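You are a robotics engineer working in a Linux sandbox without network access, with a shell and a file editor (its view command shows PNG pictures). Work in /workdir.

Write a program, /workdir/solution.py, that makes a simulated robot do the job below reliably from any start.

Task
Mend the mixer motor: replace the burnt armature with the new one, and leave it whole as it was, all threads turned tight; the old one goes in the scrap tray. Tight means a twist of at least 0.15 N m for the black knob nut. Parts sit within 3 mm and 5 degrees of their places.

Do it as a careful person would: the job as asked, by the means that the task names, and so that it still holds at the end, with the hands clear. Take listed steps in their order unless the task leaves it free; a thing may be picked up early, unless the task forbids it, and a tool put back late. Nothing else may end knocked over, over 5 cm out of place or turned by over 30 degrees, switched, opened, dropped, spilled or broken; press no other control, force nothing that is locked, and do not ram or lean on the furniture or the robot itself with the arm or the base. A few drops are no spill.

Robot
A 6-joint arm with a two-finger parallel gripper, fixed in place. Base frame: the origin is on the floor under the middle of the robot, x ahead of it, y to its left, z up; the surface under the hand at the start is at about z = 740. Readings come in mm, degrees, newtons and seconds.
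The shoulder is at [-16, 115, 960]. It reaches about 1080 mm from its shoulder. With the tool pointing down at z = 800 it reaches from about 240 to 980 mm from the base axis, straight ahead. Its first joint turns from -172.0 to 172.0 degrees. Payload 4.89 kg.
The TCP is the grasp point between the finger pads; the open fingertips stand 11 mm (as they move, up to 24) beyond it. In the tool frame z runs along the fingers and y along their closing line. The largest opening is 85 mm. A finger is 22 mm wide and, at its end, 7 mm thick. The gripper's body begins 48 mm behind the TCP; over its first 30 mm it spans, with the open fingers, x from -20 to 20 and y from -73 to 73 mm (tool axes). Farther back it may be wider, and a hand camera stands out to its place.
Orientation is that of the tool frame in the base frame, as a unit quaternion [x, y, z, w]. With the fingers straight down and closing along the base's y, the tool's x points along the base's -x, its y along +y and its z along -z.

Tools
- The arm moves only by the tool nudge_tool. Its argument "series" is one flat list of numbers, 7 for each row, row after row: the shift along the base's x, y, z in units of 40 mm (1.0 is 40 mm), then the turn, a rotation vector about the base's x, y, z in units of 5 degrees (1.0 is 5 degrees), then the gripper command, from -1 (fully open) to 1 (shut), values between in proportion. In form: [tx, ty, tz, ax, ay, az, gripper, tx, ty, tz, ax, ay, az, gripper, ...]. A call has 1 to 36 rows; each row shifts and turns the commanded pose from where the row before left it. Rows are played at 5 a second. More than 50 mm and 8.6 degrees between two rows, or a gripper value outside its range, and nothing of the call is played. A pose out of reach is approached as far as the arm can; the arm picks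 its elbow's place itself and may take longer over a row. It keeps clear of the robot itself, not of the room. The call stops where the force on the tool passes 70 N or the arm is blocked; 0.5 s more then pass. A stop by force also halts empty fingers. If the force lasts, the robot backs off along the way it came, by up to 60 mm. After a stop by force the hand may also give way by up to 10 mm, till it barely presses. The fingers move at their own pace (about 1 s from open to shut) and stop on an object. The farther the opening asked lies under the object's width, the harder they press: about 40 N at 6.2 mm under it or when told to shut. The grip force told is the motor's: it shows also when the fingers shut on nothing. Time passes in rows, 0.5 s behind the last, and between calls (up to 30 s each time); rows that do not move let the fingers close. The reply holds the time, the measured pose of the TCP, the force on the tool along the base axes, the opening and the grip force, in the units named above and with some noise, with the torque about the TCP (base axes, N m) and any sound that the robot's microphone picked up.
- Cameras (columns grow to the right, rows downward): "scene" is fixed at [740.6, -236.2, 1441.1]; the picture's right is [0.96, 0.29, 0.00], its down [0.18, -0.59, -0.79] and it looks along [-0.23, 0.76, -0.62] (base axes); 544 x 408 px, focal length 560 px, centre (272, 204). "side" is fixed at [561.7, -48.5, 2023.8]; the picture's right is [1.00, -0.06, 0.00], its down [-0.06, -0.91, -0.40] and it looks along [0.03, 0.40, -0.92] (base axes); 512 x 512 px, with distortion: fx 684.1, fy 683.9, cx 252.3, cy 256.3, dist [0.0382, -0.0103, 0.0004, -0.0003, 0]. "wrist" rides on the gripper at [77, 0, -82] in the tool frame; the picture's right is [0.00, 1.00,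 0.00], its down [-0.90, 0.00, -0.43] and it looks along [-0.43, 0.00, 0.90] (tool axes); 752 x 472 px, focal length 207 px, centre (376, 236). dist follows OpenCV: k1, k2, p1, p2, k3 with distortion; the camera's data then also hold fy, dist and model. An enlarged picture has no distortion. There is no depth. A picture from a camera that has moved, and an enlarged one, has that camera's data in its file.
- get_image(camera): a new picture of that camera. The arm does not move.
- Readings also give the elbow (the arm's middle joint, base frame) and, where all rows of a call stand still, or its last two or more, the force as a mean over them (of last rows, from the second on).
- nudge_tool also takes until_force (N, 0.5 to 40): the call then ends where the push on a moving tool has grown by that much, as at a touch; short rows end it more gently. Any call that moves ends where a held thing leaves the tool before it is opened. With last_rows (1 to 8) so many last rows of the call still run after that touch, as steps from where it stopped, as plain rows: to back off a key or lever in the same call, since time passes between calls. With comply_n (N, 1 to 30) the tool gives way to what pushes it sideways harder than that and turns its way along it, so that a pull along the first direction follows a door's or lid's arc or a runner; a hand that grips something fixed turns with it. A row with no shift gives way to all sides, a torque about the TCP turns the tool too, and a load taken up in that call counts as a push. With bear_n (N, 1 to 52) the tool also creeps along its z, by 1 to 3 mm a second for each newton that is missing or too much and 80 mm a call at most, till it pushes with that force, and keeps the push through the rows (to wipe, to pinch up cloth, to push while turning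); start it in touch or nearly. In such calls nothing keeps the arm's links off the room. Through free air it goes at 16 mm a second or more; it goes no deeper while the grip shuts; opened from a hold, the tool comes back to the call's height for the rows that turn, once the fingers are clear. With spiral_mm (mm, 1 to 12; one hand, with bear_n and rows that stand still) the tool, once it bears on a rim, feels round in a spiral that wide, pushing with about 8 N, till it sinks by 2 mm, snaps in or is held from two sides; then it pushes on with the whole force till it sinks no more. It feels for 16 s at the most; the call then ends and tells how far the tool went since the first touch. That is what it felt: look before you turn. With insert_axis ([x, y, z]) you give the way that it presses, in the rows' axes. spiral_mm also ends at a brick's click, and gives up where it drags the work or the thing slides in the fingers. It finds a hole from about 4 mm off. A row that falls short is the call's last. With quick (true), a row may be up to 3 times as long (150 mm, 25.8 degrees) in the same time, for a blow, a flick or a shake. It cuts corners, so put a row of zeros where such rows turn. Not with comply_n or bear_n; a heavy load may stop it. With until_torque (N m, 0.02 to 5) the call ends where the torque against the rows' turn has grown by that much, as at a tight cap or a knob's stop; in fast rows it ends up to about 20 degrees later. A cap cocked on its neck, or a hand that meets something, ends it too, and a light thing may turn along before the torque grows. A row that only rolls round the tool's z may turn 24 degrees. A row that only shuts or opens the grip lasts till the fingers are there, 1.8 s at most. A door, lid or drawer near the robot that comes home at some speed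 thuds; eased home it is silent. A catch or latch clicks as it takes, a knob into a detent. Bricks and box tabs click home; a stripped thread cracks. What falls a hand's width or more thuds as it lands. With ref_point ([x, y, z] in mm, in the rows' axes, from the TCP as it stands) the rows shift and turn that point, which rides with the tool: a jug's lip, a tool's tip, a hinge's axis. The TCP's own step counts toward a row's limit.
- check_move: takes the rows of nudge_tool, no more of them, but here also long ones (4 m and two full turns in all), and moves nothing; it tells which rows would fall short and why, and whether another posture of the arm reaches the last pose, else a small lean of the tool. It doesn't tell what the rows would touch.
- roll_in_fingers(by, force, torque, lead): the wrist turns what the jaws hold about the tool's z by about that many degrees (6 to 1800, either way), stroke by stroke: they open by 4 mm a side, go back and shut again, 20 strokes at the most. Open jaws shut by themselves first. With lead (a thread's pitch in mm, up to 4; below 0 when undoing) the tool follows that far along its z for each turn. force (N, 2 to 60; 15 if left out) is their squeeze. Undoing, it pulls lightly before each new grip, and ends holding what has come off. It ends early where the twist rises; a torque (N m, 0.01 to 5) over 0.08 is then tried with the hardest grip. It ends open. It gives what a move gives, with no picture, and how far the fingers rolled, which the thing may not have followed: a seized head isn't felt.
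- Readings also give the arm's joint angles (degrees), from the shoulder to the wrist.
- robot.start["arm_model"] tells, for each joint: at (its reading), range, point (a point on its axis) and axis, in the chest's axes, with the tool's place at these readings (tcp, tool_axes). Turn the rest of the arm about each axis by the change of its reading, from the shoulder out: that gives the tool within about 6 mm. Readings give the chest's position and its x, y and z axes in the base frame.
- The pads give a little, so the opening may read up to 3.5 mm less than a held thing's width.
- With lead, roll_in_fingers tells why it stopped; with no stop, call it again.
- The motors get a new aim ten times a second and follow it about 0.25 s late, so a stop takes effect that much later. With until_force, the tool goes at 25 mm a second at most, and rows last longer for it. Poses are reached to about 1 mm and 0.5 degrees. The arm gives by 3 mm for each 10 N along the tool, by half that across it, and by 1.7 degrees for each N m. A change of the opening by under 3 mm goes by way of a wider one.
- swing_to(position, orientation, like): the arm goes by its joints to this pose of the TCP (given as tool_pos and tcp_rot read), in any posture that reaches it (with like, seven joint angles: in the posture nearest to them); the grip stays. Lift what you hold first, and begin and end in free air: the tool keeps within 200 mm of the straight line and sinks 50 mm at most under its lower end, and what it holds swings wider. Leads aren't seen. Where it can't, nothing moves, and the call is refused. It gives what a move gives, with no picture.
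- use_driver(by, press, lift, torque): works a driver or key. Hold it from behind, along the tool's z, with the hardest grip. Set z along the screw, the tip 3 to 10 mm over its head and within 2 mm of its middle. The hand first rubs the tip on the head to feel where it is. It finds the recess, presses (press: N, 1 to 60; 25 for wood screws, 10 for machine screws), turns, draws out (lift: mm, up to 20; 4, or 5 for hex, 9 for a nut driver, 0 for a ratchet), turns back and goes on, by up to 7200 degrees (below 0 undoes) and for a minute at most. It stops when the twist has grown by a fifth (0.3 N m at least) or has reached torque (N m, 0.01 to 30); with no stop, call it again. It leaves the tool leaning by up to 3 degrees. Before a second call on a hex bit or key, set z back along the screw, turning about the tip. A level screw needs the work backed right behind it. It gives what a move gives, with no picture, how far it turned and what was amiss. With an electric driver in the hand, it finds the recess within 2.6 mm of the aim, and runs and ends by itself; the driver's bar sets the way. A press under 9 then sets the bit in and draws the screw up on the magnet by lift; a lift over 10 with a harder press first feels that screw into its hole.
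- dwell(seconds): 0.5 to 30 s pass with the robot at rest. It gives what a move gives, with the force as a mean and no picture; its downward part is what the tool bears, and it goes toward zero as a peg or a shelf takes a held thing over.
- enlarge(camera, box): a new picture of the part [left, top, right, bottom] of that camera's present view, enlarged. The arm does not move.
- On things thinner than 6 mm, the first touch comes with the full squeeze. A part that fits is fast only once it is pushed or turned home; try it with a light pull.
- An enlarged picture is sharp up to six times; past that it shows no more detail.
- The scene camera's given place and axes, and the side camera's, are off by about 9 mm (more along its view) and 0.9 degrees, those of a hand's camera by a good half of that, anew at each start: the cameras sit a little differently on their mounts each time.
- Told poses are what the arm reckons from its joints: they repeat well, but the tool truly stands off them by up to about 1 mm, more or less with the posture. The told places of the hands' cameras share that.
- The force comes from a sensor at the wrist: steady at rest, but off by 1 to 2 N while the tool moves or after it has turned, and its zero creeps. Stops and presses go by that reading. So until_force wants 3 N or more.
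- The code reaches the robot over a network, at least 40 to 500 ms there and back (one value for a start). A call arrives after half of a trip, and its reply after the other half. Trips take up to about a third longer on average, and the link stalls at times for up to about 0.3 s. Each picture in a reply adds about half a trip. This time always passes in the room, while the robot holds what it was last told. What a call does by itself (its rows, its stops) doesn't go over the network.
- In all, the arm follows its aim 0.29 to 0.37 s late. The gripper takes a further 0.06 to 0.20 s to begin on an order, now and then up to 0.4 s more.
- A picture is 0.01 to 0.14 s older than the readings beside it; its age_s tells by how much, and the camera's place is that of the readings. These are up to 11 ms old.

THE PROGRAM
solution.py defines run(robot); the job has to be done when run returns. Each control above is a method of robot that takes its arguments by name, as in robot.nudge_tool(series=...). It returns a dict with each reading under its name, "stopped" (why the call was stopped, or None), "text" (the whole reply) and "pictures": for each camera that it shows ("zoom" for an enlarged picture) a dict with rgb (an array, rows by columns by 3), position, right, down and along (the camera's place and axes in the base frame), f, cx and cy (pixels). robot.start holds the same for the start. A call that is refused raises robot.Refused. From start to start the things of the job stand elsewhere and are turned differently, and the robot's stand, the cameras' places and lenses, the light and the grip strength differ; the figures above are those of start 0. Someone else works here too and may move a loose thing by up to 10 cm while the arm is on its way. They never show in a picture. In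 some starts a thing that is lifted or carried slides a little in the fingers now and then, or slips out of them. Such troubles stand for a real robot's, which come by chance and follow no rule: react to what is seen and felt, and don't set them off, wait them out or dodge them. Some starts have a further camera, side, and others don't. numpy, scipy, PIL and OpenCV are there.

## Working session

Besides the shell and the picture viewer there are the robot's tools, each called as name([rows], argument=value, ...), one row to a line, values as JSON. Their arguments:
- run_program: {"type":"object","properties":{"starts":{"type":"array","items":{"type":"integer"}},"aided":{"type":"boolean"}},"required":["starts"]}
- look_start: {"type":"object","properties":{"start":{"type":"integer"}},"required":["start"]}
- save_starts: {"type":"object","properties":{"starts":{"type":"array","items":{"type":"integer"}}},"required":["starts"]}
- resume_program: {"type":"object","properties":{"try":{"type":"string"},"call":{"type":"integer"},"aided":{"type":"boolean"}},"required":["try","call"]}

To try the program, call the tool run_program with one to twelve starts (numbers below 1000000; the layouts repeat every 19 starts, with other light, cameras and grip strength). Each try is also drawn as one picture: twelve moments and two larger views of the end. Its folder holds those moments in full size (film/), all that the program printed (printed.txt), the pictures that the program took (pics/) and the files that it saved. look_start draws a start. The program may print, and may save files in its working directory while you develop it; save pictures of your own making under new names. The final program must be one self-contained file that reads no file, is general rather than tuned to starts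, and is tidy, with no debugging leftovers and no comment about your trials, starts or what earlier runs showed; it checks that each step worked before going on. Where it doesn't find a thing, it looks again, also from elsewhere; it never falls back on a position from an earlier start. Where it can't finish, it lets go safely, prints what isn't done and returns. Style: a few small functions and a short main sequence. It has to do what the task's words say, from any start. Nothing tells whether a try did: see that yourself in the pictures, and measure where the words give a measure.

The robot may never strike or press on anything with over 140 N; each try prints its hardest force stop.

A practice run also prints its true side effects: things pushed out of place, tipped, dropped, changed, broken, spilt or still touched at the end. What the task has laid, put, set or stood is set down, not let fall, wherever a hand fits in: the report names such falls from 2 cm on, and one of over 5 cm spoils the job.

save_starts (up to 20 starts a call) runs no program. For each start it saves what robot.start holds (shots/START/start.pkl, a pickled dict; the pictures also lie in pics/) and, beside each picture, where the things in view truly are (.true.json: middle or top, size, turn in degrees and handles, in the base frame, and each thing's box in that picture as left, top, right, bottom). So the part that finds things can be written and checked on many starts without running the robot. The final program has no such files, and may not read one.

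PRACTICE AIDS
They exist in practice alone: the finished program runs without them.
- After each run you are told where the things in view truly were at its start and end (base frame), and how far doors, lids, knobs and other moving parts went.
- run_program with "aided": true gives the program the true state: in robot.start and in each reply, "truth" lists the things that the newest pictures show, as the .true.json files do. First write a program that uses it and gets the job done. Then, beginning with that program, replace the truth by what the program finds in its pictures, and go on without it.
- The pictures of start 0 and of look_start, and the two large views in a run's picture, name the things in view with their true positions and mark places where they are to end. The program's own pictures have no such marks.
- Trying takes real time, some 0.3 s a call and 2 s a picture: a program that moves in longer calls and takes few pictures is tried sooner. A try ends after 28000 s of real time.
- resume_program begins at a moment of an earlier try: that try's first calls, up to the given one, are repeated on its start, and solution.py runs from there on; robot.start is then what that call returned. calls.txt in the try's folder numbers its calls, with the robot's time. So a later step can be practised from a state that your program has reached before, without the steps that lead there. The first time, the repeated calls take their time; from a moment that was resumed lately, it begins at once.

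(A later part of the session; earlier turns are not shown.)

```bash
cd /workdir && cat src/job.py
```

```text
# ---------------------------------------------------------------- taking and putting

def awkwardness(arm, pose):
    """Grows as the hand leans, most of all away from the robot, and as the wrist winds up."""
    lean, away = angle_between(-Z, pose[:3, 2]), -pose[:2, 2] @ unit((pose[:3, 3] - arm.base)[:2])
    if lean > STEEPEST or abs(pose[2, 1]) > 0.35:
        return np.inf
    return lean ** 2 / 30 + 100 * max(away, 0) + 300 * abs(pose[2, 1]) + arm.wrist_turn(pose) ** 2 / 1000


def gets_to(bench, thing, pose, body, room):
    """Whether the arm can come down to this hand pose at the thing, with some room round the hand's body."""
    points = np.vstack([moved(pose, body) + lift * Z for lift in (0, 20, 50)])
    layers = [points[points[:, 2] < TABLE + height] for height in (30, 140)]
    return ((points[:, 2] > TABLE - 2).all()
            and all((other.distance(layer) > room).all() for layer in layers for other in bench.others(thing))
            and bench.arm.reaches(pose) and bench.arm.reaches(shift(100 * Z) @ pose))


def handiest(bench, thing, poses, room):
    """The least awkward of these hand poses at the thing that the arm gets to, or None."""
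    costs, body = np.array([awkwardness(bench.arm, pose) for pose in poses]), hand_skin(thing.width + SPREAD)
    return next((poses[i] for i in costs.argsort() if costs[i] < np.inf and gets_to(bench, thing, poses[i], body, room)),
                None)


def variants(thing, poses):
    return [pose @ turn(Z * spin) for pose in poses for spin in range(0, 360, 15 if thing.round else 360)]


def grasps(thing):
    """Hand poses, in the thing's own frame, in which just the pads touch it."""
    hand = make_hand(np.eye(4), thing.width + 4)
    for hold, slant, sign in itertools.product(thing.holds, (0, 10, 20, 30, 45, 60, 75, 90, 120, 135, 150), (1, -1)):
        grasp = shift(4.5 * np.sin(np.radians(slant)) * Z) @ turn(Y * (180 - sign * slant)) @ shift(-PADS * Z)
        if min(thing.distance(moved(thing.pose @ hold @ grasp, hand.skin)).min(),
               hand.distance(moved(inverse(hold @ grasp), thing.skin)).min()) > -0.6:
            yield from (hold @ turn(Z * spin) @ grasp for spin in range(0, 360, 15 if thing.round else 180))


def plan_grasp(bench, thing, start, goals):
    """A hand pose at the thing, lying at the start, with which it can also be put at one of the goals, or None."""
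    tips = np.array(list(itertools.product((-11, 11), (-19, 19), [PADS + 8])))
    goals, options = variants(thing, goals), []
    downs = np.array([-goal[2, :3] for goal in goals])
    for grasp in grasps(thing):
        lean = angle_between(downs, grasp[:3, 2]).min()
        if lean < STEEPEST:
            options.append((awkwardness(bench.arm, start @ grasp) + max(lean - 30, 0) ** 2 / 8, grasp))
    options = [grasp for cost, grasp in sorted(options, key=lambda entry: entry[0]) if cost < np.inf]
    for room, grasp in itertools.product(ROOMS, options):
        for pose in (start, goals[(downs @ grasp[:3, 2]).argmax()]):
            grasp = shift(pose[2, :3] * max(0, TABLE + 1 - moved(pose @ grasp, tips)[:, 2].min())) @ grasp
        if all(handiest(bench, thing, [pose @ grasp for pose in poses], room) is not None for poses in ([start], goals)):
            return start @ grasp


def plan_pinch(bench, thing):
    """A hand pose, with its opening, that has the fingers on either side of some piece of the thing, or None."""
    skin, options = moved(thing.pose, thing.skin), []
    for heading, lean, aside, up in itertools.product(range(0, 360, 10), (0, 20, -20), range(-24, 25, 6), (0, 7, 14)):
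        pose = hand_pose(skin.mean(0) + up * Z, heading) @ turn(Y * lean) @ shift([aside, 0, -PADS])
        x, y, z = moved(inverse(pose), skin).T
        if np.mean((abs(x) < 8) & (z < PADS + 6)) > 0.05 and abs(aside) < 0.5 * thing.radius:
            low, high = y[abs(x) < 13].min(), y[abs(x) < 13].max()
            cost = high - low + 2 * abs(aside) + 2 * up + awkwardness(bench.arm, pose) / 4
            options.append((cost, pose @ shift(Y * (low + high) / 2), round(high - low + 7)))
    return next(((pose, opening) for _, pose, opening in sorted(options, key=lambda entry: entry[0])
                 if opening < 85 and gets_to(bench, thing, pose, hand_skin(opening), min(ROOMS))), None)


def pinch(arm, pose, opening):
    """Come down to the pose from above, and shut the fingers there."""
    arm.opening = opening
    arm.settle(shift(45 * Z) @ pose)
    if arm.go(pose, step=5, until_force=6) and arm.pose[2, 3] > pose[2, 3] + 2:
        raise Mishap("the fingers met something on their way down")
    arm.settle(pose)
    arm.grip(0)


def grip(bench, thing, goals):
    """Come down over the thing, looking at it on the way, and shut the fingers on it."""
    arm, seen = bench.arm, False
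    for _ in range(5):
        pose = plan_grasp(bench, thing, thing.pose, goals)
        if pose is None:
            raise Mishap(f"the hand can't get at the {thing.name}")
        above = shift(55 * Z) @ pose
        if seen and norm((above - arm.aim)[:3, 3]) < 15 and norm(rotvec(above @ inverse(arm.aim))) < 20:
            break
        arm.opening = 70
        bench.hop(above)
        seen = bench.check(thing)
        if not seen:
            raise Mishap(f"the {thing.name} is no longer where it was")
    pinch(arm, pose, thing.width + SPREAD)
    if abs(arm.gap - thing.width) > 3.5:
        raise Mishap(f"the fingers did not get the {thing.name}")


def fish_out(bench, thing):
    """Lift a part out of a tight place by whatever piece of it the fingers get at."""
    arm, plan = bench.arm, plan_pinch(bench, thing)
    if not plan:
        raise Mishap(f"the hand can't get at the {thing.name}")
    bench.hop(shift(55 * Z) @ plan[0])
    pinch(arm, *plan)
    if not arm.pinching:
        raise Mishap(f"the fingers did not get the {thing.name}")
    bench.hold(thing, inverse(arm.pose) @ thing.pose)
    lift(bench, 18)


def roll(bench, by, torque):
    """Turn the nut in the fingers till something ends that; returns what did, and how far it has turned."""
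    arm, turned = bench.arm, 0
    for _ in range(6):
        arm.reading = bench.robot.roll_in_fingers(by=by, lead=float(np.sign(by) * PITCH), torque=torque)
        arm.aim, turned = arm.pose, turned + abs(arm.reading["fingers rolled"])
        arm.opening = 0 if arm.pinching else arm.gap
        if arm.reading["stopped"]:
            break
    return arm.reading["stopped"] or "", turned


def take(bench, thing, goals, threaded):
    grip(bench, thing, goals)
    thing.haunts.append(thing.middle)
    in_hand = inverse(bench.arm.pose) @ thing.pose
    if threaded and "still held" not in roll(bench, -1800, 0.6)[0]:
        raise Mishap(f"the {thing.name} has not come off into the fingers")
    bench.hold(thing, in_hand)


def tighten(bench, nut):
    arm = bench.arm
    grip(bench, nut, [nut.pose])
    why, turned = roll(bench, 1800, TIGHT)
    arm.opening = nut.width + SPREAD
    arm.go(arm.aim, shift(55 * Z) @ arm.aim, step=15)
    if "torque asked for" not in why or turned < 0.7 * 360 * THREAD / PITCH:
        raise Mishap("the nut has not run down and come tight")
    nut.pose = shift(-THREAD * Z) @ nut.pose


def aim_at(bench, goals):
    poses = [goal @ inverse(bench.in_hand) for goal in variants(bench.held, goals)]
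    for room in ROOMS:
        pose = handiest(bench, bench.held, poses, room)
        if pose is not None:
            return pose
    raise Mishap(f"the hand can't get the {bench.held.name} to its place")


def release(bench):
    bench.let_go()
    bench.arm.grip(bench.arm.gap + SPREAD)
    bench.arm.go(shift(55 * Z) @ bench.arm.aim, step=15)


def lift(bench, height):
    """Lift what has just been gripped; what is caught or too heavy for a part is put back."""
    start = bench.arm.aim
    if bench.arm.go(shift(height * Z) @ start, step=5, until_force=13):
        bench.arm.go(start, step=5, until_force=20)
        release(bench)
        raise Mishap("what the fingers had would not come up")


def set_down(bench, goals):
    thing = bench.held
    bench.hop(shift(25 * Z) @ aim_at(bench, goals))
    bench.check_hand()
    pose = aim_at(bench, goals)
    bench.arm.go(shift(25 * Z) @ pose, shift(8 * Z) @ pose, step=10)
    if not bench.arm.go(shift(-8 * Z) @ pose, step=1.5, until_force=4) or bench.arm.pose[2, 3] > pose[2, 3] + 5:
        raise Mishap(f"the {thing.name} has not met the table where it should")
    release(bench)
    thing.pose = pose @ bench.in_hand


def insert(bench, frame, seat, heights):
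    """Line the held thing up over its seat in the frame at each of these heights, and let it down onto that."""
    arm, thing = bench.arm, bench.held
    pose = aim_at(bench, [frame.pose @ seat])
    thing.haunts.append(moved(frame.pose @ seat, thing.centre))
    bench.hop(shift(heights[0] * Z) @ pose)
    seat = inverse(frame.pose) @ pose @ bench.in_hand
    for height in heights:
        if arm.go(shift(height * Z) @ pose, step=5, until_force=8):
            raise Mishap(f"the {thing.name} met something over its place")
        seen = bench.check_hand(frame)
        pose = frame.pose @ seat @ inverse(bench.in_hand)
        if not seen or not gets_to(bench, thing, pose, hand_skin(thing.width), -1):
            raise Mishap(f"the {thing.name} does not sit well in the fingers")
        arm.settle(shift(height * Z) @ pose)
    touched = arm.go(shift(-8 * Z) @ pose, step=1.5, until_force=6)
    if arm.pose[2, 3] > pose[2, 3] + 2.5:
        arm.play([arm.aim], bear_n=8, spiral_mm=4, insert_axis=[0, 0, -1])
    if not touched or arm.pose[2, 3] > pose[2, 3] + 2.5:
        arm.go(shift(heights[0] * Z) @ arm.aim, step=10)
        raise Mishap(f"the {thing.name} has not gone home")
    release(bench)
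    thing.pose = frame.pose @ seat


def slanted(floor):
    """The poses from which an armature that stands on its tip comes to lie in the middle of the floor."""
    return [floor @ turn(Z * yaw) @ shift([-58, 0, 6]) @ turn(Y * tilt) for yaw in (0, 180) for tilt in (30, 55)]


def lay_down(bench, floor):
    """Stand the slanted armature on its tip, and let it swing down in the fingers till it lies."""
    arm = bench.arm
    bench.check_hand()
    pose = aim_at(bench, slanted(floor))
    bench.hop(shift(12 * Z) @ pose)
    if not arm.go(shift(-12 * Z) @ pose, step=2.5, until_force=4):
        raise Mishap("the armature has not met the floor")
    axis = (pose @ bench.in_hand)[:3, 2]
    tilts = np.radians(np.linspace(angle_between(Z, axis), 86, 12))
    heights = np.maximum(78 * np.cos(tilts) + 4 * np.sin(tilts), 52 * np.cos(tilts) + 20.5 * np.sin(tilts))
    runs = np.cumsum(heights[:-1] * np.diff(tilts))
    arm.play([shift(run * unit(axis * [1, 1, 0]) + (height - heights[0]) * Z) @ arm.aim
              for run, height in zip(runs, heights[1:])], until_force=15)
    release(bench)


def put_aside(bench, spot):
    """Put the held thing down at the spot, however it sits in the fingers; one that would topple is laid down."""
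    arm, thing = bench.arm, bench.held
    skin = moved(arm.aim @ bench.in_hand, thing.skin)
    if np.ptp(skin[:, 2]) > 80 and thing.round:
        return lay_down(bench, shift(spot))
    pose = shift(spot - [*skin[:, :2].mean(0), skin[:, 2].min()]) @ arm.aim
    bench.hop(shift(25 * Z) @ pose)
    arm.go(shift(-15 * Z) @ pose, step=2.5, until_force=4)
    release(bench)


# ---------------------------------------------------------------- the job

class Repair:
    def __init__(self, robot):
        self.bench = Bench(robot)
        self.frame, self.bridge, self.nuts = make_frame(), make_bridge(), [make_nut(), make_nut()]
        self.old, self.new = make_armature("burnt armature", DARK), make_armature("new armature", RED)
        self.tray, self.stand = make_tray(), Thing("armature stand", [drum((0, 18), 36, WARM)], round=True, bore=5)
        self.seats = {self.bridge: shift(84 * Z), self.old: shift(10 * Z), self.new: shift(10 * Z),
                      **{nut: shift([x, 0, 108]) for nut, x in zip(self.nuts, STUDS)}}

    def survey(self, frame):
        """Find the tray, the new armature and the motor, and learn from the motor how the hand camera sits."""
        bench = self.bench
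        parts, nest = [self.bridge, self.old, *self.nuts], Thing("motor", walls(62, 48, 11.5, 20, WARM))
        nest.pose, self.new.pose = frame.pose, self.stand.pose @ shift(6 * Z)
        for part in parts:
            part.pose = frame.pose @ self.seats[part]
        groups, bench.things = ([self.tray], [self.stand, self.new], [nest, frame, *parts]), []
        for things, places in zip(groups, [bench.glimpse(things) for things in groups]):
            bench.find(things, places[0])
        views, ahead = [], bearing(frame.middle - bench.arm.base) - 11
        for side, stud in zip((-135, -45, 45, 135), 2 * STUDS):
            bench.hop(hand_pose(moved(frame.pose, np.array([0.6 * stud, 0, 175])), ahead + side))
            views.append(bench.look(frame.middle + 25 * Z, 68))
        if calibrate([frame, *parts], views) < LIKE:
            raise Mishap("the views of the motor don't agree")

    def free_spot(self, thing):
        """A bare place on the table between the motor and the robot."""
        bench = self.bench
        front = on_table(self.frame.middle + 130 * unit(on_table(bench.arm.base) - on_table(self.frame.middle)))
        bench.hover(front)
        view, points, spots = bench.look(front, 220), front + grid(230, 4), front + grid(140, 10)
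        busy = view.read(view.evidence(4), np.zeros((1, 3)), np.arange(DARK), points).max(1) > 0.45
        busy |= ~view.shows(points, bench.others(thing))
        room = cdist(spots, points[busy]).min(1, initial=999) - thing.radius
        cost = norm(spots - front, axis=1) + norm(spots - thing.middle, axis=1) + 10 * np.maximum(50 - room, 0)
        return spots[cost.argmin()]

    def off_seat(self, thing):
        return norm((thing.pose - self.frame.pose @ self.seats[thing])[:3, 3])

    def locate(self, thing):
        """Find a part anew, and what it may have knocked aside. On its seat, it is lined up by that."""
        self.bench.find([thing])
        seat = self.frame.pose @ self.seats[thing]
        if angle_between(Z, thing.pose[:3, 2]) < 8 and norm((thing.pose - seat)[:2, 3]) < 4 and self.off_seat(thing) < 8:
            thing.pose = shift(Z * np.clip((thing.pose - seat)[2, 3], 0, THREAD)) @ seat
        for loose in (self.tray, self.stand):
            if norm(loose.middle - thing.middle) < 180:
                self.bench.confirm([loose], loose.middle)

    def pick_up(self, thing, goals):
        """Get the part into the fingers so that it can go to one of the goals, if need be by way of the table."""
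        bench = self.bench
        if bench.held:
            return
        for _ in range(3):
            if plan_grasp(bench, thing, thing.pose, goals) is None:
                self.shift_grip(thing, goals)
        self.take_out(thing, goals)

    def shift_grip(self, thing, goals):
        """Get the part to a bare spot, if possible turned so that a new grip takes it on to one of the goals."""
        bench, spot = self.bench, self.free_spot(thing)
        rests = resting(thing, spot, thing.rests)
        for choice in ([rest for rest in rests[::2] if plan_grasp(bench, thing, rest, goals) is not None], rests):
            if choice and plan_grasp(bench, thing, thing.pose, choice) is not None:
                self.take_out(thing, choice)
                return set_down(bench, choice)
        fish_out(bench, thing)
        put_aside(bench, spot)
        bench.find([thing])

    def take_out(self, thing, goals):
        mounted = self.off_seat(thing) < 8
        take(self.bench, thing, goals, mounted and thing in self.nuts)
        lift(self.bench, 45 if mounted and thing not in self.nuts else 18)

    def park(self, thing):
        """Stand the part upright on the table."""
        bench = self.bench
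        if bench.held or not thing.upright or thing.pose[2, 3] > TABLE + 5:
            goals = resting(thing, self.free_spot(thing), [0 * X])
            self.pick_up(thing, goals)
            set_down(bench, goals)
            if not bench.check(thing):
                raise Mishap(f"the {thing.name} does not stand where it was set down")

    def in_tray(self, thing):
        return not self.bench.held and (abs(moved(inverse(self.tray.pose), thing.middle)) < [60, 35, 32]).all()

    def scrap(self, thing):
        """Lay the armature in the tray."""
        bench, tray = self.bench, self.tray
        bench.find([tray])
        if self.in_tray(thing):
            return
        self.pick_up(thing, slanted(tray.pose))
        bench.hop(shift(70 * Z) @ aim_at(bench, slanted(tray.pose)))
        if not bench.check(tray):
            raise Mishap("the tray is no longer where it was")
        lay_down(bench, tray.pose)
        bench.find([thing])
        if not self.in_tray(thing):
            raise Mishap(f"the {thing.name} does not lie in the tray")

    def mount(self, thing):
        """Put the part in its place in the motor."""
        nut = thing in self.nuts
        seat = shift(THREAD * Z * nut) @ self.seats[thing]
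        if not thing.upright and thing is not self.new:
            self.park(thing)
        self.pick_up(thing, [self.frame.pose @ seat])
        insert(self.bench, self.frame, seat, (22, 12) if nut else (52, 34) if thing is self.bridge else (118, 48))
        if nut:
            tighten(self.bench, thing)
        if not self.bench.check(thing, (2, 2, 5, 0, 0, 2)) or self.off_seat(thing) > (4 if nut else 3):
            raise Mishap(f"the {thing.name} does not sit in its place")

    def withdraw(self, frame):
        """Put down whatever is still in the fingers, and take the hand clear."""
        if self.bench.held:
            put_aside(self.bench, self.free_spot(self.bench.held))
        self.bench.hover(frame.middle)

    def recover(self, thing):
        """After a mishap, go on with a part that is held and has given no trouble so far; else let go and look."""
        bench, arm = self.bench, self.bench.arm
        if bench.holding:
            lift(bench, 20)
            if not bench.troubled:
                bench.troubled = True
                return
            put_aside(bench, self.free_spot(bench.held))
        bench.let_go()
        if arm.pinching:
            arm.go(shift(-50 * Z) @ arm.aim, step=2.5, until_force=5)
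        arm.grip(min(85, max(arm.gap + SPREAD, 36)))
        if thing in self.seats:
            self.locate(thing)

    def attempt(self, step, thing):
        """Whether the step gets done, at once or after some mishaps."""
        for again in range(ATTEMPTS):
            try:
                if again:
                    self.recover(thing)
                step(thing)
                return True
            except (Mishap, self.bench.robot.Refused) as mishap:
                print(f"Trouble in '{step.__name__} the {thing.name}': {mishap}")
        return False


def run(robot):
    job = Repair(robot)
    steps = [(job.survey, job.frame),
             *[(job.park, part) for part in (*job.nuts, job.bridge)],
             (job.scrap, job.old),
             *[(job.mount, part) for part in (job.new, job.bridge, *job.nuts)]]
    while steps and job.attempt(*steps[0]):
        steps.pop(0)
    job.attempt(job.withdraw, job.frame)
    for step, thing in steps:
        print(f"Not done: {step.__name__} the {thing.name}")
```

```bash
cd /workdir; cat dev/spy.py dev/hooks.py dev/fast.py dev/chaos.py dev/show.py dev/ev.sh dev/sub.py dev/see.py; ls runs | tail -30
```

```text
import pickle
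np.set_printoptions(precision=2, suppress=True, linewidth=200)
def log(*a):
    with open('log.txt', 'a') as f: f.write(' '.join(map(str, a)) + '\n')
class Spy:
    """development wrapper: logs calls, saves pictures with the state and (aided) the truth"""
    def __init__(s, robot):
        s.r = robot; s.start = robot.start; s.Refused = robot.Refused; s.state = robot.start; s.n = 0
    def __getattr__(s, name):
        def call(**k):
            r = getattr(s.r, name)(**k); s.n += 1
            if 'tool_pos' in r:
                s.state = r
                known = ('clock', 'tool_pos', 'tcp_rot', 'ft_force', 'wrist_torque', 'finger_gap', 'grasp_force', 'joint', 'elbow', 'chest', 'stopped', 'mean')
                T = np.eye(4); T[:3, :3] = Rotation.from_quat(r['tcp_rot']).as_matrix(); h, l = heading_and_lean(T)
                log(s.n, name[:5], len(k.get('series', [])) // 7, {a: b for a, b in k.items() if a != 'series'} or '', 't', r['clock'], r['tool_pos'], 'h%.0f l%.1f' % (h, norm(l)), 'F', r['ft_force'], 'Tz', r['wrist_torque'][2], 'gap', r['finger_gap'], r['grasp_force'], 'j7', r['joint angles'][-1], (r['stopped'] or '')[:110].split(';')[0], [x for x in r['text'].split('\n') if not x.startswith(known)] or '')
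            for c, p in r.get('pictures', {}).items():
                s.truth = r.get('truth') or []
                q = {a: b for a, b in p.items() if a != 'rgb'}; q['png'] = cv2.imencode('.png', p['rgb'])[1]
                pickle.dump(dict(pic=q, state={a: b for a, b in s.state.items() if a not in ('pictures', 'truth')}, truth=r.get('truth'), tag=s.tag), open(f"z{s.n:03d}_{k['camera']}.pkl", 'wb'))
                log(s.n, ' pic', k['camera'], s.tag, [(t['name'][:5], *map(int, t['centre']), int(t['yaw']), t['tilt']) for t in r.get('truth', []) if 0] or '')
            return r
        return call
    tag = ''


_run, _recognise, _calibrate, _do, _print = run, recognise, calibrate, Repair.attempt, print
SPY = []
def pp(P): return '%s tilt %.1f yaw %.1f' % (P[:3, 3].round(1), angle_between(Z, P[:3, 2]), bearing(P[:3, 0]))
def vs(t):
    c = sorted([q for q in SPY[0].truth if t.name in q['name'] and 'centre' in q], key=lambda q: norm(t.middle - q['centre']))
    return '%s tilt %.1f' % (t.middle.round(), angle_between(Z, t.pose[:3, 2])) + (' err %s t%s' % ((t.middle - c[0]['centre']).round(1), c[0]['tilt']) if c else '')
def print(*a): log('PRINT', *a); _print(*a)
def recognise(things, views, others, guesses, freedom, axes=np.eye(4)):
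    was = things[0].pose
    r = _recognise(things, views, others, guesses, freedom, axes); t = things[0]
    extra = ''
    if freedom is IN_THE_FINGERS:
        pads = axes @ shift(PADS * Z); d = inverse(pads) @ t.pose @ inverse(was) @ pads; extra = 'slide %s %s' % (d[:3, 3].round(1), rotvec(d).round(1))
    log('   SEE', SPY[0].n, t.name, '%.2f' % r, vs(t), extra)
    pickle.dump(dict(mount=views[0].mount, things=[(t.name, t.pose) for t in things], others=[(t.name, t.pose) for t in others], was=was, r=r), open('s%03d.pkl' % SPY[0].n, 'wb'))
    return r
def calibrate(things, views):
    r = _calibrate(things, views); log('   CAL %.2f' % r, pp(things[0].pose), views[0].mount[:3, 3], rotvec(views[0].mount)); return r
def _logged_do(self, step, *things):
    log('STEP', step.__name__, [t.name for t in things], 'frame', pp(self.frame.pose))
    pickle.dump(dict(mount=self.bench.mount, things=[(t.name, t.pose) for t in self.bench.things]), open('state%03d.pkl' % SPY[0].n, 'wb'))
    return _do(self, step, *things)
Repair.attempt = _logged_do
def run(robot):
    SPY.append(Spy(robot)); _run(SPY[0])
_confirm = Bench.confirm
def confirm(self, things, middle):
    r = _confirm(self, things, middle); log('   CONFIRM', r, middle.round(), vs(things[0])); return r
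Bench.confirm = confirm


_roll = roll
def roll(bench, by, torque):
    arm, sign, turned = bench.arm, np.sign(by), 0
    def spin(to, lead=0, **k):
        d = to - arm.reading['joint angles'][-1]; n = int(abs(d) / 23.9) + 1
        arm.play([shift(-Z * lead * d * t / 360) @ turn_at(arm.aim, -d * t) for t in np.arange(1, n + 1) / n], **k); return abs(d)
    def turn_at(p, d): return p @ turn(Z * -d)
    for i in range(6):
        arm.grip(36); spin(-sign * 158); arm.grip(0); turned += spin(sign * 158, PITCH)
    arm.grip(36); spin(0)
    why, more = _roll(bench, by, torque)
    return why, turned + more


# practice only: let go of a carried part near the motor, to exercise the recovery code
_hop, CH = Bench.hop, {}
def hop(self, goal):
    rng = CH.setdefault('rng', np.random.default_rng(int(self.camera['rgb'].sum())))
    if self.held and CH.get(self.held, 0) < 1 and rng.random() < 0.6:
        motor = [t for t in self.things if t.name == 'motor frame'][0].middle; play = self.arm.play; want = rng.uniform(25, 100)
        def cut(poses, **k):
            d = np.array([norm((moved(p @ self.in_hand, self.held.centre) - motor)[:2]) for p in poses]); i = abs(d - want).argmin()
            if abs(d[i] - want) > 15: return play(poses, **k)
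            CH[self.held] = CH.get(self.held, 0) + 1; play(poses[:i + 1], **k); self.arm.opening = 50; play([self.arm.aim]); raise Mishap('practice drop at %.0f' % d[i])
        self.arm.play = cut
        try: return _hop(self, goal)
        finally: del self.arm.play
    return _hop(self, goal)
Bench.hop = hop
"""show.py run [from [to]] : compact log"""
import sys,re
run=sys.argv[1]; a=int(sys.argv[2]) if len(sys.argv)>2 else 0; b=int(sys.argv[3]) if len(sys.argv)>3 else 10**6; n=0
for l in open(f'/workdir/runs/{run}/log.txt'):
    m=re.match(r'(\d+) ',l)
    if m: n=int(m[1])
    if not a<=n<=b: continue
    l=l.rstrip().replace('nudge ','n').replace("'until_force': ",'uf').replace('the force on the tool changed by as much as was asked','TOUCH').replace("'",'').replace(', ',',')
    l=re.sub(r' +',' ',re.sub(r'\.0\b','',l)); l=re.sub(r' t [\d.]+| Tz \S+| j7 \S+','',l)
    print(l[:230])
#!/bin/bash
# ev.sh RUN pattern before after
python /workdir/dev/show.py $1 | grep -v " pic " | grep -m${5:-1} -B$3 -A$4 "$2" | cut -c1-${W:-170}
def sub(f,*pairs):
    s=open(f).read()
    for a,b in pairs:
        if isinstance(a,tuple):
            i=s.index(a[0]); j=s.index(a[1],i) if a[1] else len(s); s=s[:i]+b+s[j:]
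        else:
            assert a in s,(f,a); s=s.replace(a,b)
    open(f,'w').write(s)
"""see.py run:n ... : overlay of what was recognised"""
exec(open('/workdir/dev/lib.py').read()); ims=[]
for a in sys.argv[1:]:
    run,ns=a.split(':')
    for n in map(int,ns.split(',')):
        if os.path.exists(f'/workdir/runs/{run}/s{n:03d}.pkl'):
            v,th,ot,s=seen(run,n); ims.append(draw(v,th,ot,f'{run[9:]}:{n} {likeness(th,v,ot)[0]:.2f}'))
        else: ims.append(load(glob.glob(f'/workdir/runs/{run}/z{n:03d}_*.pkl')[0]).rgb[:,:,::-1].astype(np.uint8))
sheet(ims,cols=min(len(ims),2 if len(ims)==4 else 3),k=.7)
014_start13
014_start8
015_start1
015_start10
015_start14
015_start15
015_start16
015_start18
015_start21
015_start22
015_start23
015_start24
015_start25
015_start7
016_start1
016_start16
016_start24
016_start25
017_start0
017_start14
017_start18
017_start2
017_start7
017_start9
018_start1
018_start11
018_start14
018_start3
018_start5
018_start7
```

View /workdir/start0/pics/000_scene.png

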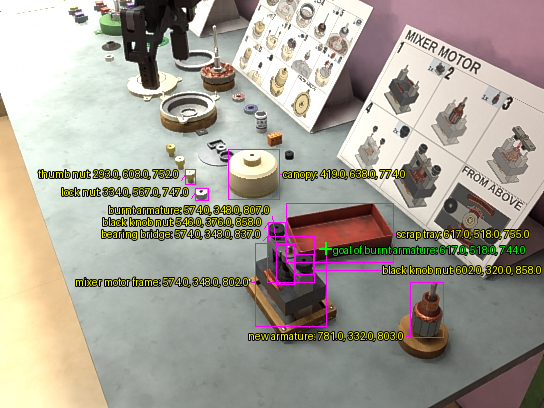

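```bash
cd /workdir && python dev/show.py 018_start14 160 200 | grep -v " pic " | cut -c1-200; cat dev/lib.py; cat dev/t14.py
```

```text
160 n10 {uf13} [574.2,347.3,888.9] h-14 l0.1 F [-0.2,0.7,-4.6] gap 22.9 44
161 n8 [571.3,435.4,946.6] h13 l12.6 F [-0.1,0.2,-3.2] gap 22.9 43.5
162 n1 [571.3,435.2,946.7] h13 l12.6 F [-0.9,0.2,0.4] gap 50.5 0.1 [heard: thud]
PRINT Trouble in scrap the burnt armature: practice drop at 94
163 n1 [571.3,435.2,946.7] h13 l12.6 F [-0.6,0.4,0.2] gap 65.2 0
164 n9 [537.6,408.7,1040.3] h41 l0.4 F [-1.3,-0.6,0.6] gap 85.3 0
 SEE 165 burnt armature 0.33 [591. 483. 787.] tilt 107.6 err [32. 37.9 28.3] t90
 CONFIRM False [576. 442. 911.] [576. 442. 911.] tilt 12.5 err [ 17. -3.5 151.9] t90
 SEE 167 burnt armature 0.85 [559. 445. 759.] tilt 89.2 err [0.1 0.1 0.3] t90
168 n15 [597.9,413.8,1040.5] h142 l0.4 F [-1.5,-2.7,1] gap 85.3 0.1
 SEE 169 burnt armature 0.82 [559. 445. 760.] tilt 89.1 err [-0. -0. 0.6] t90
 CONFIRM True [560. 442. 760.] [559. 445. 760.] tilt 89.1 err [-0. -0. 0.6] t90
 SEE 170 scrap tray 0.89 [559. 554. 751.] tilt 0 err [ 0.5 2.1 -3.7] t0
 CONFIRM True [560. 551. 755.] [559. 554. 755.] tilt 0 err [0.5 2.1 0. ] t0
171 n14 [524.5,517.3,1040.4] h48 l0.1 F [-1,-1.4,0.5] gap 85.3 0.3
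 SEE 172 scrap tray 0.83 [559. 552. 754.] tilt 0 err [ 0.9 0.1 -0.6] t0
 CONFIRM True [559. 554. 755.] [559. 552. 755.] tilt 0 err [0.9 0.1 0. ] t0
173 n17 [425.1,247.6,1040.1] h34 l0.2 F [-1.3,-1.2,0] gap 85.3 0.1
175 n20 [562.7,453.1,829.4] h40 l0.3 F [-0.8,-0.8,1.1] gap 85.3 0
176 n1 [563,452.9,820] h40 l0.3 F [0,0.3,1.3] gap 51.3 0
177 n10 {uf6} [563.6,452.5,775] h40 l0.3 F [-0.9,-0.9,-0.3] gap 51.3 0.5
178 n1 [563.5,452.5,775.1] h40 l0.3 F [-0.8,-1.1,-0.3] gap 51.3 0.1
179 n1 [563.4,452.7,776.2] h40 l0.4 F [0.9,-0.4,2.3] gap 43.5 43.9
180 n4 {uf13} [563.1,452.6,790.9] h40 l0.4 F [-1.7,-0.6,-5.1] gap 43.5 43.6
181 n22 [357.4,275.2,800.7] h40 l0.4 F [-1.1,-0.5,-4.8] gap 43.5 44
182 n17 {uf4} [357.4,275.3,780.2] h40 l0.4 F [0.8,-0.6,0.1] gap 43.5 43.6 stopped in row 11: TOUCH
183 n1 [357.4,275.4,780.3] h40 l0.4 F [-0.1,0.1,-0.2] gap 57.7 0.4
184 n4 [356.6,275.2,835.3] h40 l0 F [-0.3,0,-0.6] gap 57.7 0
185 n14 [355,270,1040.3] h42 l0.5 F [-0.2,-0.1,-0.4] gap 85.3 0.1
 SEE 186 burnt armature 0.88 [356. 269. 759.] tilt 89 err [ 0.4 -0.3 -0.2] t90
187 n14 [433.1,271.7,1040] h142 l0.4 F [-1.6,-1.3,-0.1] gap 85.3 0
 SEE 188 burnt armature 0.84 [356. 269. 759.] tilt 89.4 err [ 0.4 -0.2 -0.1] t90
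 CONFIRM True [353. 268. 764.] [356. 269. 759.] tilt 89.4 err [ 0.4 -0.2 -0.1] t90
189 n16 [337.1,252.7,829.6] h40 l2.1 F [-0.1,0.1,0.3] gap 70.5 0
 SEE 190 burnt armature 0.84 [357. 269. 759.] tilt 89.4 err [ 1. -0.1 -0.1] t90
191 n1 [337.1,252.5,819.2] h40 l2.1 F [0.1,-0.2,-0.8] gap 37.1 0.1
192 n1 [337.1,252.7,820.2] h40 l1.5 F [-0.1,0.3,-0.8] gap 37.1 0.1
193 n10 {uf6} [337.8,252.8,774.7] h40 l1.5 F [-0.1,-0.3,0.3] gap 37.1 0
194 n1 [337.8,252.8,774.9] h40 l1.5 F [0.2,-0.4,-0.1] gap 37.1 0.2
195 n1 [337.8,252.8,775] h40 l1.5 F [-0.5,-0.1,0.1] gap 22.9 44
196 n4 {uf13} [337.6,252.4,792.4] h40 l1.6 F [0.5,-0.2,-3.5] gap 22.9 44.5
197 n30 [562.7,550.2,876.1] h-126 l38.1 F [0.6,2.1,-5.4] gap 22.9 44.2
 SEE 198 scrap tray 0.01 [549. 546. 755.] tilt 0 err [185.9 169.2 -0. ] t0
PRINT Trouble in scrap the burnt armature: the tray is no longer where it was
199 n5 {uf13} [562.8,549.8,896.2] h-126 l37.6 F [-0.3,-0.9,-4.2] gap 22.9 43.6
200 n28 [525.9,516.5,1038.7] h48 l0.3 F [-0.7,-1.9,-2.2] gap 22.9 43.6
import pickle, glob, json, time, sys, os
for f in ('geom','things','arm','vision','bench','job'): exec(open(f'/workdir/src/{f}.py').read())
np.set_printoptions(precision=2, suppress=True, linewidth=200)
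def campose(p):
    C = shift(p['position']); C[:3,:3] = Rotation.from_matrix(np.c_[p['right'], p['down'], p['along']]).as_matrix(); return C
def toolpose(s):
    T = shift(s['tool_pos']); T[:3,:3] = Rotation.from_quat(s['tcp_rot']).as_matrix(); return T
NOM = shift([76.9, 0, -81.5]) @ turn(Z * 90) @ turn(X * -25.5)
def load(f, mount=None):
    d = pickle.load(open(f,'rb')); p = d['pic']; s = d['state']
    if 'rgb' not in p: p['rgb'] = cv2.imdecode(p['png'],1)
    hand = make_hand(toolpose(s), s['finger_gap'])
    if 'wrist' in f: hand.solids = hand.solids[:-2]
    v = View(p, np.eye(4) if mount is None else mount, hand); v.tag = d.get('tag'); v.truth = d.get('truth'); v.tool = toolpose(s); v.d = d
    return v
def truth(tr, name):
    return [t for t in tr if t['name']==name]
def draw(v, things, others=(), text='', colour=(0,255,0), im=None):
    if im is None: im = v.rgb[:,:,::-1].astype(np.uint8).copy()
    for a in v.pixels(seen_edges(things, v, others)[:,:3]): cv2.circle(im,(int(a[0]*16),int(a[1]*16)),14,colour,-1,cv2.LINE_AA,4)
    cv2.putText(im,text,(5,22),0,.7,(0,255,255),2); return im
def sheet(ims, f='/tmp/b.png', cols=3, k=.75):
    ims=[cv2.resize(i,(int(752*k),int(472*k)),interpolation=cv2.INTER_AREA) for i in ims]; ims+=[ims[0]*0]*(-len(ims)%cols)
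    cv2.imwrite(f,np.vstack([np.hstack(ims[i:i+cols]) for i in range(0,len(ims),cols)]))
def motor():
    m=[make_frame(), make_bridge(), make_nut(), make_nut(), make_armature('old',DARK)]
    for t,p in zip(m[1:],([0,0,84],[40,0,108],[-40,0,108],[0,0,10])): t.pose=shift(p)
    return m
def supply():
    s=[Thing('stand',[drum((0,18),36,WARM)],round=True), make_armature('new',RED)]; s[1].pose=shift(6*Z); return s
def tray(): return [Thing('tray', walls(84,46.5,2,29.5,RED)+[block((-84,84),(-46.5,46.5),(0,3),RED)])]
def at(tr,name,i=0):
    t=truth(tr,name); return np.array(t[i].get('centre',t[i].get('top'))) if t else np.full(3,np.nan)
def make(name, pose):
    t = {'motor frame':make_frame,'bearing bridge':make_bridge,'knob nut':make_nut,'scrap tray':make_tray,'burnt armature':lambda:make_armature(name,DARK),'new armature':lambda:make_armature(name,RED),
         'armature stand':lambda:Thing(name,[drum((0,18),36,WARM)],round=True,bore=5),'motor':lambda:Thing(name,walls(62,48,11.5,20,WARM))}[name]()
    t.pose=pose; return t
def seen(run,n):
    s=pickle.load(open(f'/workdir/runs/{run}/s{n:03d}.pkl','rb')); v=load(f'/workdir/runs/{run}/z{n:03d}_wrist.pkl',s['mount'])
    return v,[make(*t) for t in s['things']],[make(*t) for t in s['others']],s
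"""parts lying against obstacles: does the planner get them?"""
exec(open('/workdir/dev/lib.py').read()); cv2.setNumThreads(1)
class R: pass
def world(s):
    r=R(); r.start=pickle.load(open(f'/workdir/shots/{s}/start.pkl','rb')); j=Repair(r); b=j.bench
    tr={q['name']:q for f in glob.glob(f'/workdir/shots/{s}/pics/*.true.json') for q in json.load(open(f))['things']}
    j.frame.pose=shift(on_table(tr['bearing bridge']['centre']))@turn(Z*-45); nest=make('motor',j.frame.pose)
    t=tr['mixer scrap']; j.tray.pose=shift(on_table(t['top']))@turn(Z*t['yaw']); j.stand.pose=shift(on_table(tr['new armature']['centre']))
    j.old.pose=j.frame.pose@j.seats[j.old]; j.bridge.pose=j.frame.pose@j.seats[j.bridge]
    b.things=[j.frame,nest,j.tray,j.stand]; return j,b
def one(k):
    rng=np.random.default_rng(k); j,b=world(k%19); t0=time.time()
    t,tilt=[(j.nuts[0],0*X),(j.nuts[0],58*X),(j.nuts[0],90*X),(j.nuts[0],180*X),(j.new,90*X),(j.bridge,0*X),(j.bridge,71*X),(j.bridge,90*X),(j.bridge,180*X)][k%9]
    if t is not j.new: b.things.append(j.old)
    if t is j.nuts[0]: b.things.append(j.bridge)
    a=rng.uniform(0,360); d=turn(Z*a)[:3,0]; p0=resting(t,j.frame.middle,[tilt])[0]; m=on_table(j.frame.middle); p0=shift(m)@turn(Z*rng.uniform(0,360))@shift(-m)@p0
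    for r in np.arange(55,400,1.):
        t.pose=shift(d*r)@p0
        if min(o.distance(moved(t.pose,t.skin)).min() for o in b.things)>0: break
    final=[j.frame.pose@j.seats[t]] if t is j.new else None; spot=on_table(j.frame.middle+150*unit(on_table(b.arm.base)-m)); final=final or resting(t,spot,[0*X]); o=''
    for n in range(4):
        goals=final; g=plan_grasp(b,t,t.pose,goals)
        if g is None:
            rests=resting(t,spot,t.rests)
            for goals in ([p for p in rests[::2] if plan_grasp(b,t,p,final) is not None],rests):
                g=plan_grasp(b,t,t.pose,goals) if goals else None
                if g is not None: break
        if g is None:
            q=plan_pinch(b,t); o+='X' if q is None else 'P%d/%d'%(q[1]//10*10,round((moved(q[0],PADS*Z)-moved(t.pose,t.skin).mean(0))[2]/7)); break
        b.held,b.in_hand=t,inverse(g)@t.pose; t.pose=aim_at(b,goals)@b.in_hand; b.held=None; o+='g'
        if goals is final: break
    else: o+='LOOP'
    return t.name[:5]+' %d'%tilt[0],o,time.time()-t0,k
from multiprocessing import Pool
from collections import Counter,defaultdict
with Pool(2) as p: out=p.map(one,range(int(sys.argv[1])))
D=defaultdict(Counter)
for a,o,t,k in out: D[a][o]+=1
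for a in D: print(a,dict(D[a]))
print(max(t for _,_,t,_ in out),[k for a,o,t,k in out if 'X' in o])
```

```bash
cd /workdir && for r in runs/018_*; do echo == $r; cut -c1-150 $r/printed.txt | uniq -c | head -30; done; python dev/show.py 018_start14 450 462 | grep -v " pic " | cut -c1-200
```

```text
== runs/018_start1
      1 Trouble in 'park the knob nut': practice drop at 84
      1 Trouble in 'scrap the burnt armature': practice drop at 87
      3 Trouble in 'scrap the burnt armature': the fingers met something on their way down
      1 Trouble in 'mount the new armature': practice drop at 49
== runs/018_start11
      1 Trouble in 'park the bearing bridge': practice drop at 87
      1 Trouble in 'scrap the burnt armature': practice drop at 20
      1 Trouble in 'mount the new armature': practice drop at 36
      2 Trouble in 'mount the new armature': the fingers met something on their way down
      1 Trouble in 'mount the knob nut': practice drop at 92
      1 Trouble in 'mount the knob nut': practice drop at 47
      9 Trouble in 'mount the knob nut': the knob nut is not to be seen
      1 Not done: mount the knob nut
== runs/018_start14
      1 Trouble in 'park the knob nut': practice drop at 36
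      1 Trouble in 'scrap the burnt armature': practice drop at 94
      1 Trouble in 'scrap the burnt armature': the tray is no longer where it was
      1 Trouble in 'mount the new armature': practice drop at 79
      1 Trouble in 'mount the knob nut': the knob nut is no longer where it was
      1 Trouble in 'mount the knob nut': practice drop at 52
      1 Trouble in 'mount the knob nut': the knob nut has slipped out
== runs/018_start3
      1 Trouble in 'park the knob nut': practice drop at 36
      9 Trouble in 'park the knob nut': the knob nut is not to be seen
      2 Not done: park the knob nut
      1 Not done: park the bearing bridge
      1 Not done: scrap the burnt armature
      1 Not done: mount the new armature
      1 Not done: mount the bearing bridge
      2 Not done: mount the knob nut
== runs/018_start5
      1 Trouble in 'park the knob nut': practice drop at 60
      1 Trouble in 'park the knob nut': practice drop at 95
      1 Trouble in 'park the bearing bridge': practice drop at 34
      2 Trouble in 'mount the knob nut': the knob nut is no longer where it was
== runs/018_start7
      1 Trouble in 'park the knob nut': practice drop at 97
      1 Trouble in 'park the bearing bridge': stopped in row 16: the held thing left the tool; the commanded pose is now the measured one
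      1 Trouble in 'scrap the burnt armature': practice drop at 63
      1 Trouble in 'mount the new armature': practice drop at 53
      1 Trouble in 'mount the bearing bridge': practice drop at 96
      1 Trouble in 'mount the knob nut': practice drop at 66
450 n1 [332,190.7,809.1] h-86 l58.9 F [-0.7,0,-1.4] gap 38.3 0
451 n10 {uf6} [332.6,190.7,763.7] h-86 l59 F [-0.4,0.1,0.6] gap 38.3 0.1
452 n1 [332.7,190.7,763.8] h-86 l58.9 F [0.1,0.5,0.8] gap 38.3 0.2
453 n1 [332.7,190.7,763.7] h-86 l58.9 F [0.1,0.1,0.8] gap 24.9 44.2
454 n4 {uf13} [332.4,190.7,782.1] h-86 l59 F [-0.4,0,-0.7] gap 24.9 43.8
455 n23 [457.1,267.3,794.1] h30 l30.1 F [0.3,-0.3,1.5] gap 23.2 0.7
PRINT Trouble in mount the knob nut: the knob nut has slipped out
456 n1 [456,267.4,794] h30 l30.1 F [0.5,-0.2,2.1] gap 37.1 0.1
457 n17 [424.7,244.4,1040.2] h34 l0.4 F [-0.1,-1.2,0.2] gap 85.3 0.1
 SEE 458 knob nut 0.50 [480. 257. 751.] tilt 145.3 err [ 4.2 -3.4 -1.4] t90
459 n14 [513,218,1040] h132 l0 F [-1.1,-2.7,1.8] gap 85.3 0
 SEE 460 knob nut 0.93 [476. 260. 751.] tilt 88.4 err [ 0.2 0.2 -0.8] t90
 CONFIRM True [467. 273. 775.] [476. 260. 751.] tilt 88.4 err [ 0.2 0.2 -0.8] t90
 SEE 461 scrap tray 0.88 [361. 379. 751.] tilt 0 err [-2. 1.8 -4.2] t0
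 CONFIRM True [363. 380. 755.] [361. 379. 755.] tilt 0 err [-2. 1.8 0. ] t0
462 n14 [425,245.7,1040.3] h34 l0.3 F [0.8,0.6,0.9] gap 85.3 0
```

```bash
cd /workdir && for r in runs/01[3-8]_*; do n=$(basename $r); [ -f $r/log.txt ] || continue; python dev/show.py $n | grep -v " pic " | grep -B1 -A1 "held thing left" | cut -c1-120 | sed "s/^/$n /"; done | grep -v "^.* --$" | head -90
```

```text
014_start0 338 n1 [545.4,376.4,872.1] h-176 l7.8 F [2,-6.8,11.2] gap 23.5 39.7
014_start0 339 n14 [544.3,375.3,870.1] h-69 l5.4 F [4.4,-2.6,1.7] gap 28 39.1 stopped in row 13: the held thing left the tool
014_start0 PRINT tighten: stopped in row 13: the held thing left the tool; the commanded pose is now the measured one
014_start0 340 n1 [544,375,870.1] h-68 l5.6 F [0.1,-0.4,1.3] gap 42 0.1
014_start1  SEE 123 bearing bridge 0.71 [468. 455. 859.] tilt 0.7 err [-0.5 0.2 -0.1] t0 slide [-0.5 0.7 23. ] [0.1 0.6 0.1]
014_start1 124 n15 [337.8,443.2,890.8] h-45 l1 F [-0.7,0.8,-0.6] gap 0 19.7 stopped in row 12: the held thing left the tool
014_start1 PRINT park: stopped in row 12: the held thing left the tool; the commanded pose is now the measured one
014_start1 125 n1 [339,443.2,891] h-45 l1 F [-0.6,0.3,0] gap 36 0
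015_start10  SEE 58 knob nut 0.94 [510. 481. 886.] tilt 1.2 err [-0.7 0.3 -0.5] t1 slide [-0.7 0.2 1.8] [-0. 0.7 -0. ]
015_start10 59 n23 [413.4,442.3,850.6] h70 l0.5 F [-0.6,0.4,-0.1] gap 0 29 stopped in row 19: the held thing left the tool [heard: t
015_start10 PRINT park: stopped in row 19: the held thing left the tool; the commanded pose is now the measured one
015_start10 60 n1 [413.6,442.4,850.5] h70 l0.4 F [-0.5,0.5,0.2] gap 36 0.2
015_start16 227 n6 [641.4,719.7,818.9] h-124 l24.1 F [7.3,-11,-7.9] gap 22.4 35.3
015_start16 228 n10 {uf4} [641.6,720.1,804] h-124 l23.9 F [-0.3,-0.3,-0.7] gap 0 28 stopped in row 9: the held thing left the tool
015_start16 PRINT scrap: stopped in row 9: the held thing left the tool; the commanded pose is now the measured one
015_start16 229 n1 [641.8,720.1,803.5] h-124 l23.9 F [0.6,0,-0.5] gap 36.1 0
015_start23  SEE 88 bearing bridge 0.93 [468. 383. 883.] tilt 0.2 err [-0.2 -0.3 -0.1] t0 slide [ 0.3 -0.8 -0.3] [-0.1 0.3 0. ]
015_start23 89 n15 [453.1,194.6,797.6] h-45 l0.3 F [0.4,1.4,0.8] gap 0 29.1 stopped in row 15: the held thing left the tool
015_start23 PRINT park: stopped in row 15: the held thing left the tool; the commanded pose is now the measured one
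015_start23 90 n1 [453.1,194.6,797.6] h-45 l0.3 F [0.4,1.3,0.7] gap 36 0.1
015_start23  SEE 146 bearing bridge 0.90 [363. 112. 772.] tilt 1 err [-0. 0.1 0.9] t0 slide [ 0.7 -0.1 -1.4] [0.2 0.5 0. ]
015_start23 147 n15 [435.2,172,797.2] h-8 l0.2 F [2.4,0.7,-5] gap 0 26.5 stopped in row 11: the held thing left the tool
015_start23 PRINT park: stopped in row 11: the held thing left the tool; the commanded pose is now the measured one
015_start23 148 n1 [435.1,171.9,797.3] h-8 l0.2 F [2.8,0.5,-5.2] gap 36 0.1
015_start25  SEE 61 knob nut 0.94 [545. 446. 884.] tilt 0.8 err [-1. -0.2 -1.7] t0 slide [-1.9 -0.2 3.1] [-0. 0.1 -0. ]
015_start25 62 n22 [450.9,416.6,851.2] h66 l0.1 F [1.2,0.7,0.7] gap 0 21.9 stopped in row 18: the held thing left the tool [heard: t
015_start25 PRINT park: stopped in row 18: the held thing left the tool; the commanded pose is now the measured one
015_start25 63 n1 [451,416.6,851.1] h66 l0.1 F [1.4,0.8,0.3] gap 36 0.2
016_start1  SEE 154 new armature 0.86 [645. 436. 821.] tilt 0.3 err [-0.2 0.5 -0. ] t0 slide [ 0.2 0.5 -0.5] [ 0.1 -0.2 0.8]
016_start1 155 n15 [570.3,443.8,927.5] h13 l0.1 F [1.1,-0.7,0] gap 0 19.6 stopped in row 9: the held thing left the tool
016_start1 PRINT Trouble in mount the new armature: stopped in row 9: the held thing left the tool; the commanded pose is now the m
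016_start1 156 n1 [570.7,443.7,927.5] h13 l0.1 F [1.6,-1.7,0] gap 36 0.1
016_start24  SEE 166 new armature 0.85 [744. 485. 822.] tilt 0.7 err [ 0.5 -0.6 0.6] t1 slide [ 0. -1.1 -0.8] [-0.7 -0.4 -0. ]
016_start24 167 n18 [627.2,472.7,902.7] h11 l0.2 F [-0.9,-1.5,2.4] gap 0 21.6 stopped in row 10: the held thing left the tool
016_start24 PRINT Trouble in mount the new armature: stopped in row 10: the held thing left the tool; the commanded pose is now the 
016_start24 168 n1 [628.2,472.7,901.6] h11 l0.1 F [-0.8,-0.4,0.8] gap 36 0
016_start24  SEE 190 new armature 0.83 [617. 461. 774.] tilt 82 err [ 0. -0.7 0.1] t82 slide [-0.6 -0.6 -0.8] [ 0.3 8.3 -0.4]
016_start24 191 n26 [480.2,404.3,906.6] h27 l11.7 F [-0.6,1.2,0.3] gap 0 22.5 stopped in row 12: the held thing left the tool
016_start24 PRINT Trouble in mount the new armature: stopped in row 12: the held thing left the tool; the commanded pose is now the 
016_start24 192 n1 [481.7,404.6,907.3] h27 l11.7 F [-0.1,1.6,0.1] gap 36 0
016_start25  SEE 100 knob nut 0.99 [545. 447. 885.] tilt 1.2 err [-1. -0.4 -1.1] t0 slide [-0.6 -0.1 4.7] [-0.1 0.8 -0. ]
016_start25 101 n22 [423.3,406,799.2] h30 l1 F [2.8,1.9,-0.1] gap 0 23.2 stopped in row 22: the held thing left the tool
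016_start25 PRINT Trouble in park the knob nut: stopped in row 22: the held thing left the tool; the commanded pose is now the measu
016_start25 102 n1 [423.3,406,799.2] h30 l1 F [2.8,1.8,0] gap 36 0.1
017_start9  SEE 83 knob nut 0.88 [475. 458. 768.] tilt 178.3 err [ 1.8 0.9 -0.4] t180 slide [-0.7 0.1 2. ] [ 0.6 -2. 0.3]
017_start9 84 n19 [482.3,386,806.2] h-31 l27.8 F [-0.3,0.9,-1.5] gap 0 25.1 stopped in row 15: the held thing left the tool
017_start9 PRINT Trouble in park the knob nut: stopped in row 15: the held thing left the tool; the commanded pose is now the measu
017_start9 85 n1 [481.2,387,806.5] h-31 l27.8 F [-1.8,1.8,-0.3] gap 36 0
018_start7 167 n10 {uf13} [572.8,419.9,902] h-45 l0.1 F [0.3,-0.4,-1.7] gap 23.9 37.3
018_start7 168 n16 [543.9,246.9,804.2] h9 l0.3 F [1.1,0.2,-1.3] gap 0 27.9 stopped in row 16: the held thing left the tool
018_start7 PRINT Trouble in park the bearing bridge: stopped in row 16: the held thing left the tool; the commanded pose is now the
018_start7 169 n1 [544,247.2,804.3] h9 l0.2 F [1.1,0.6,-1.7] gap 36 0.1
```

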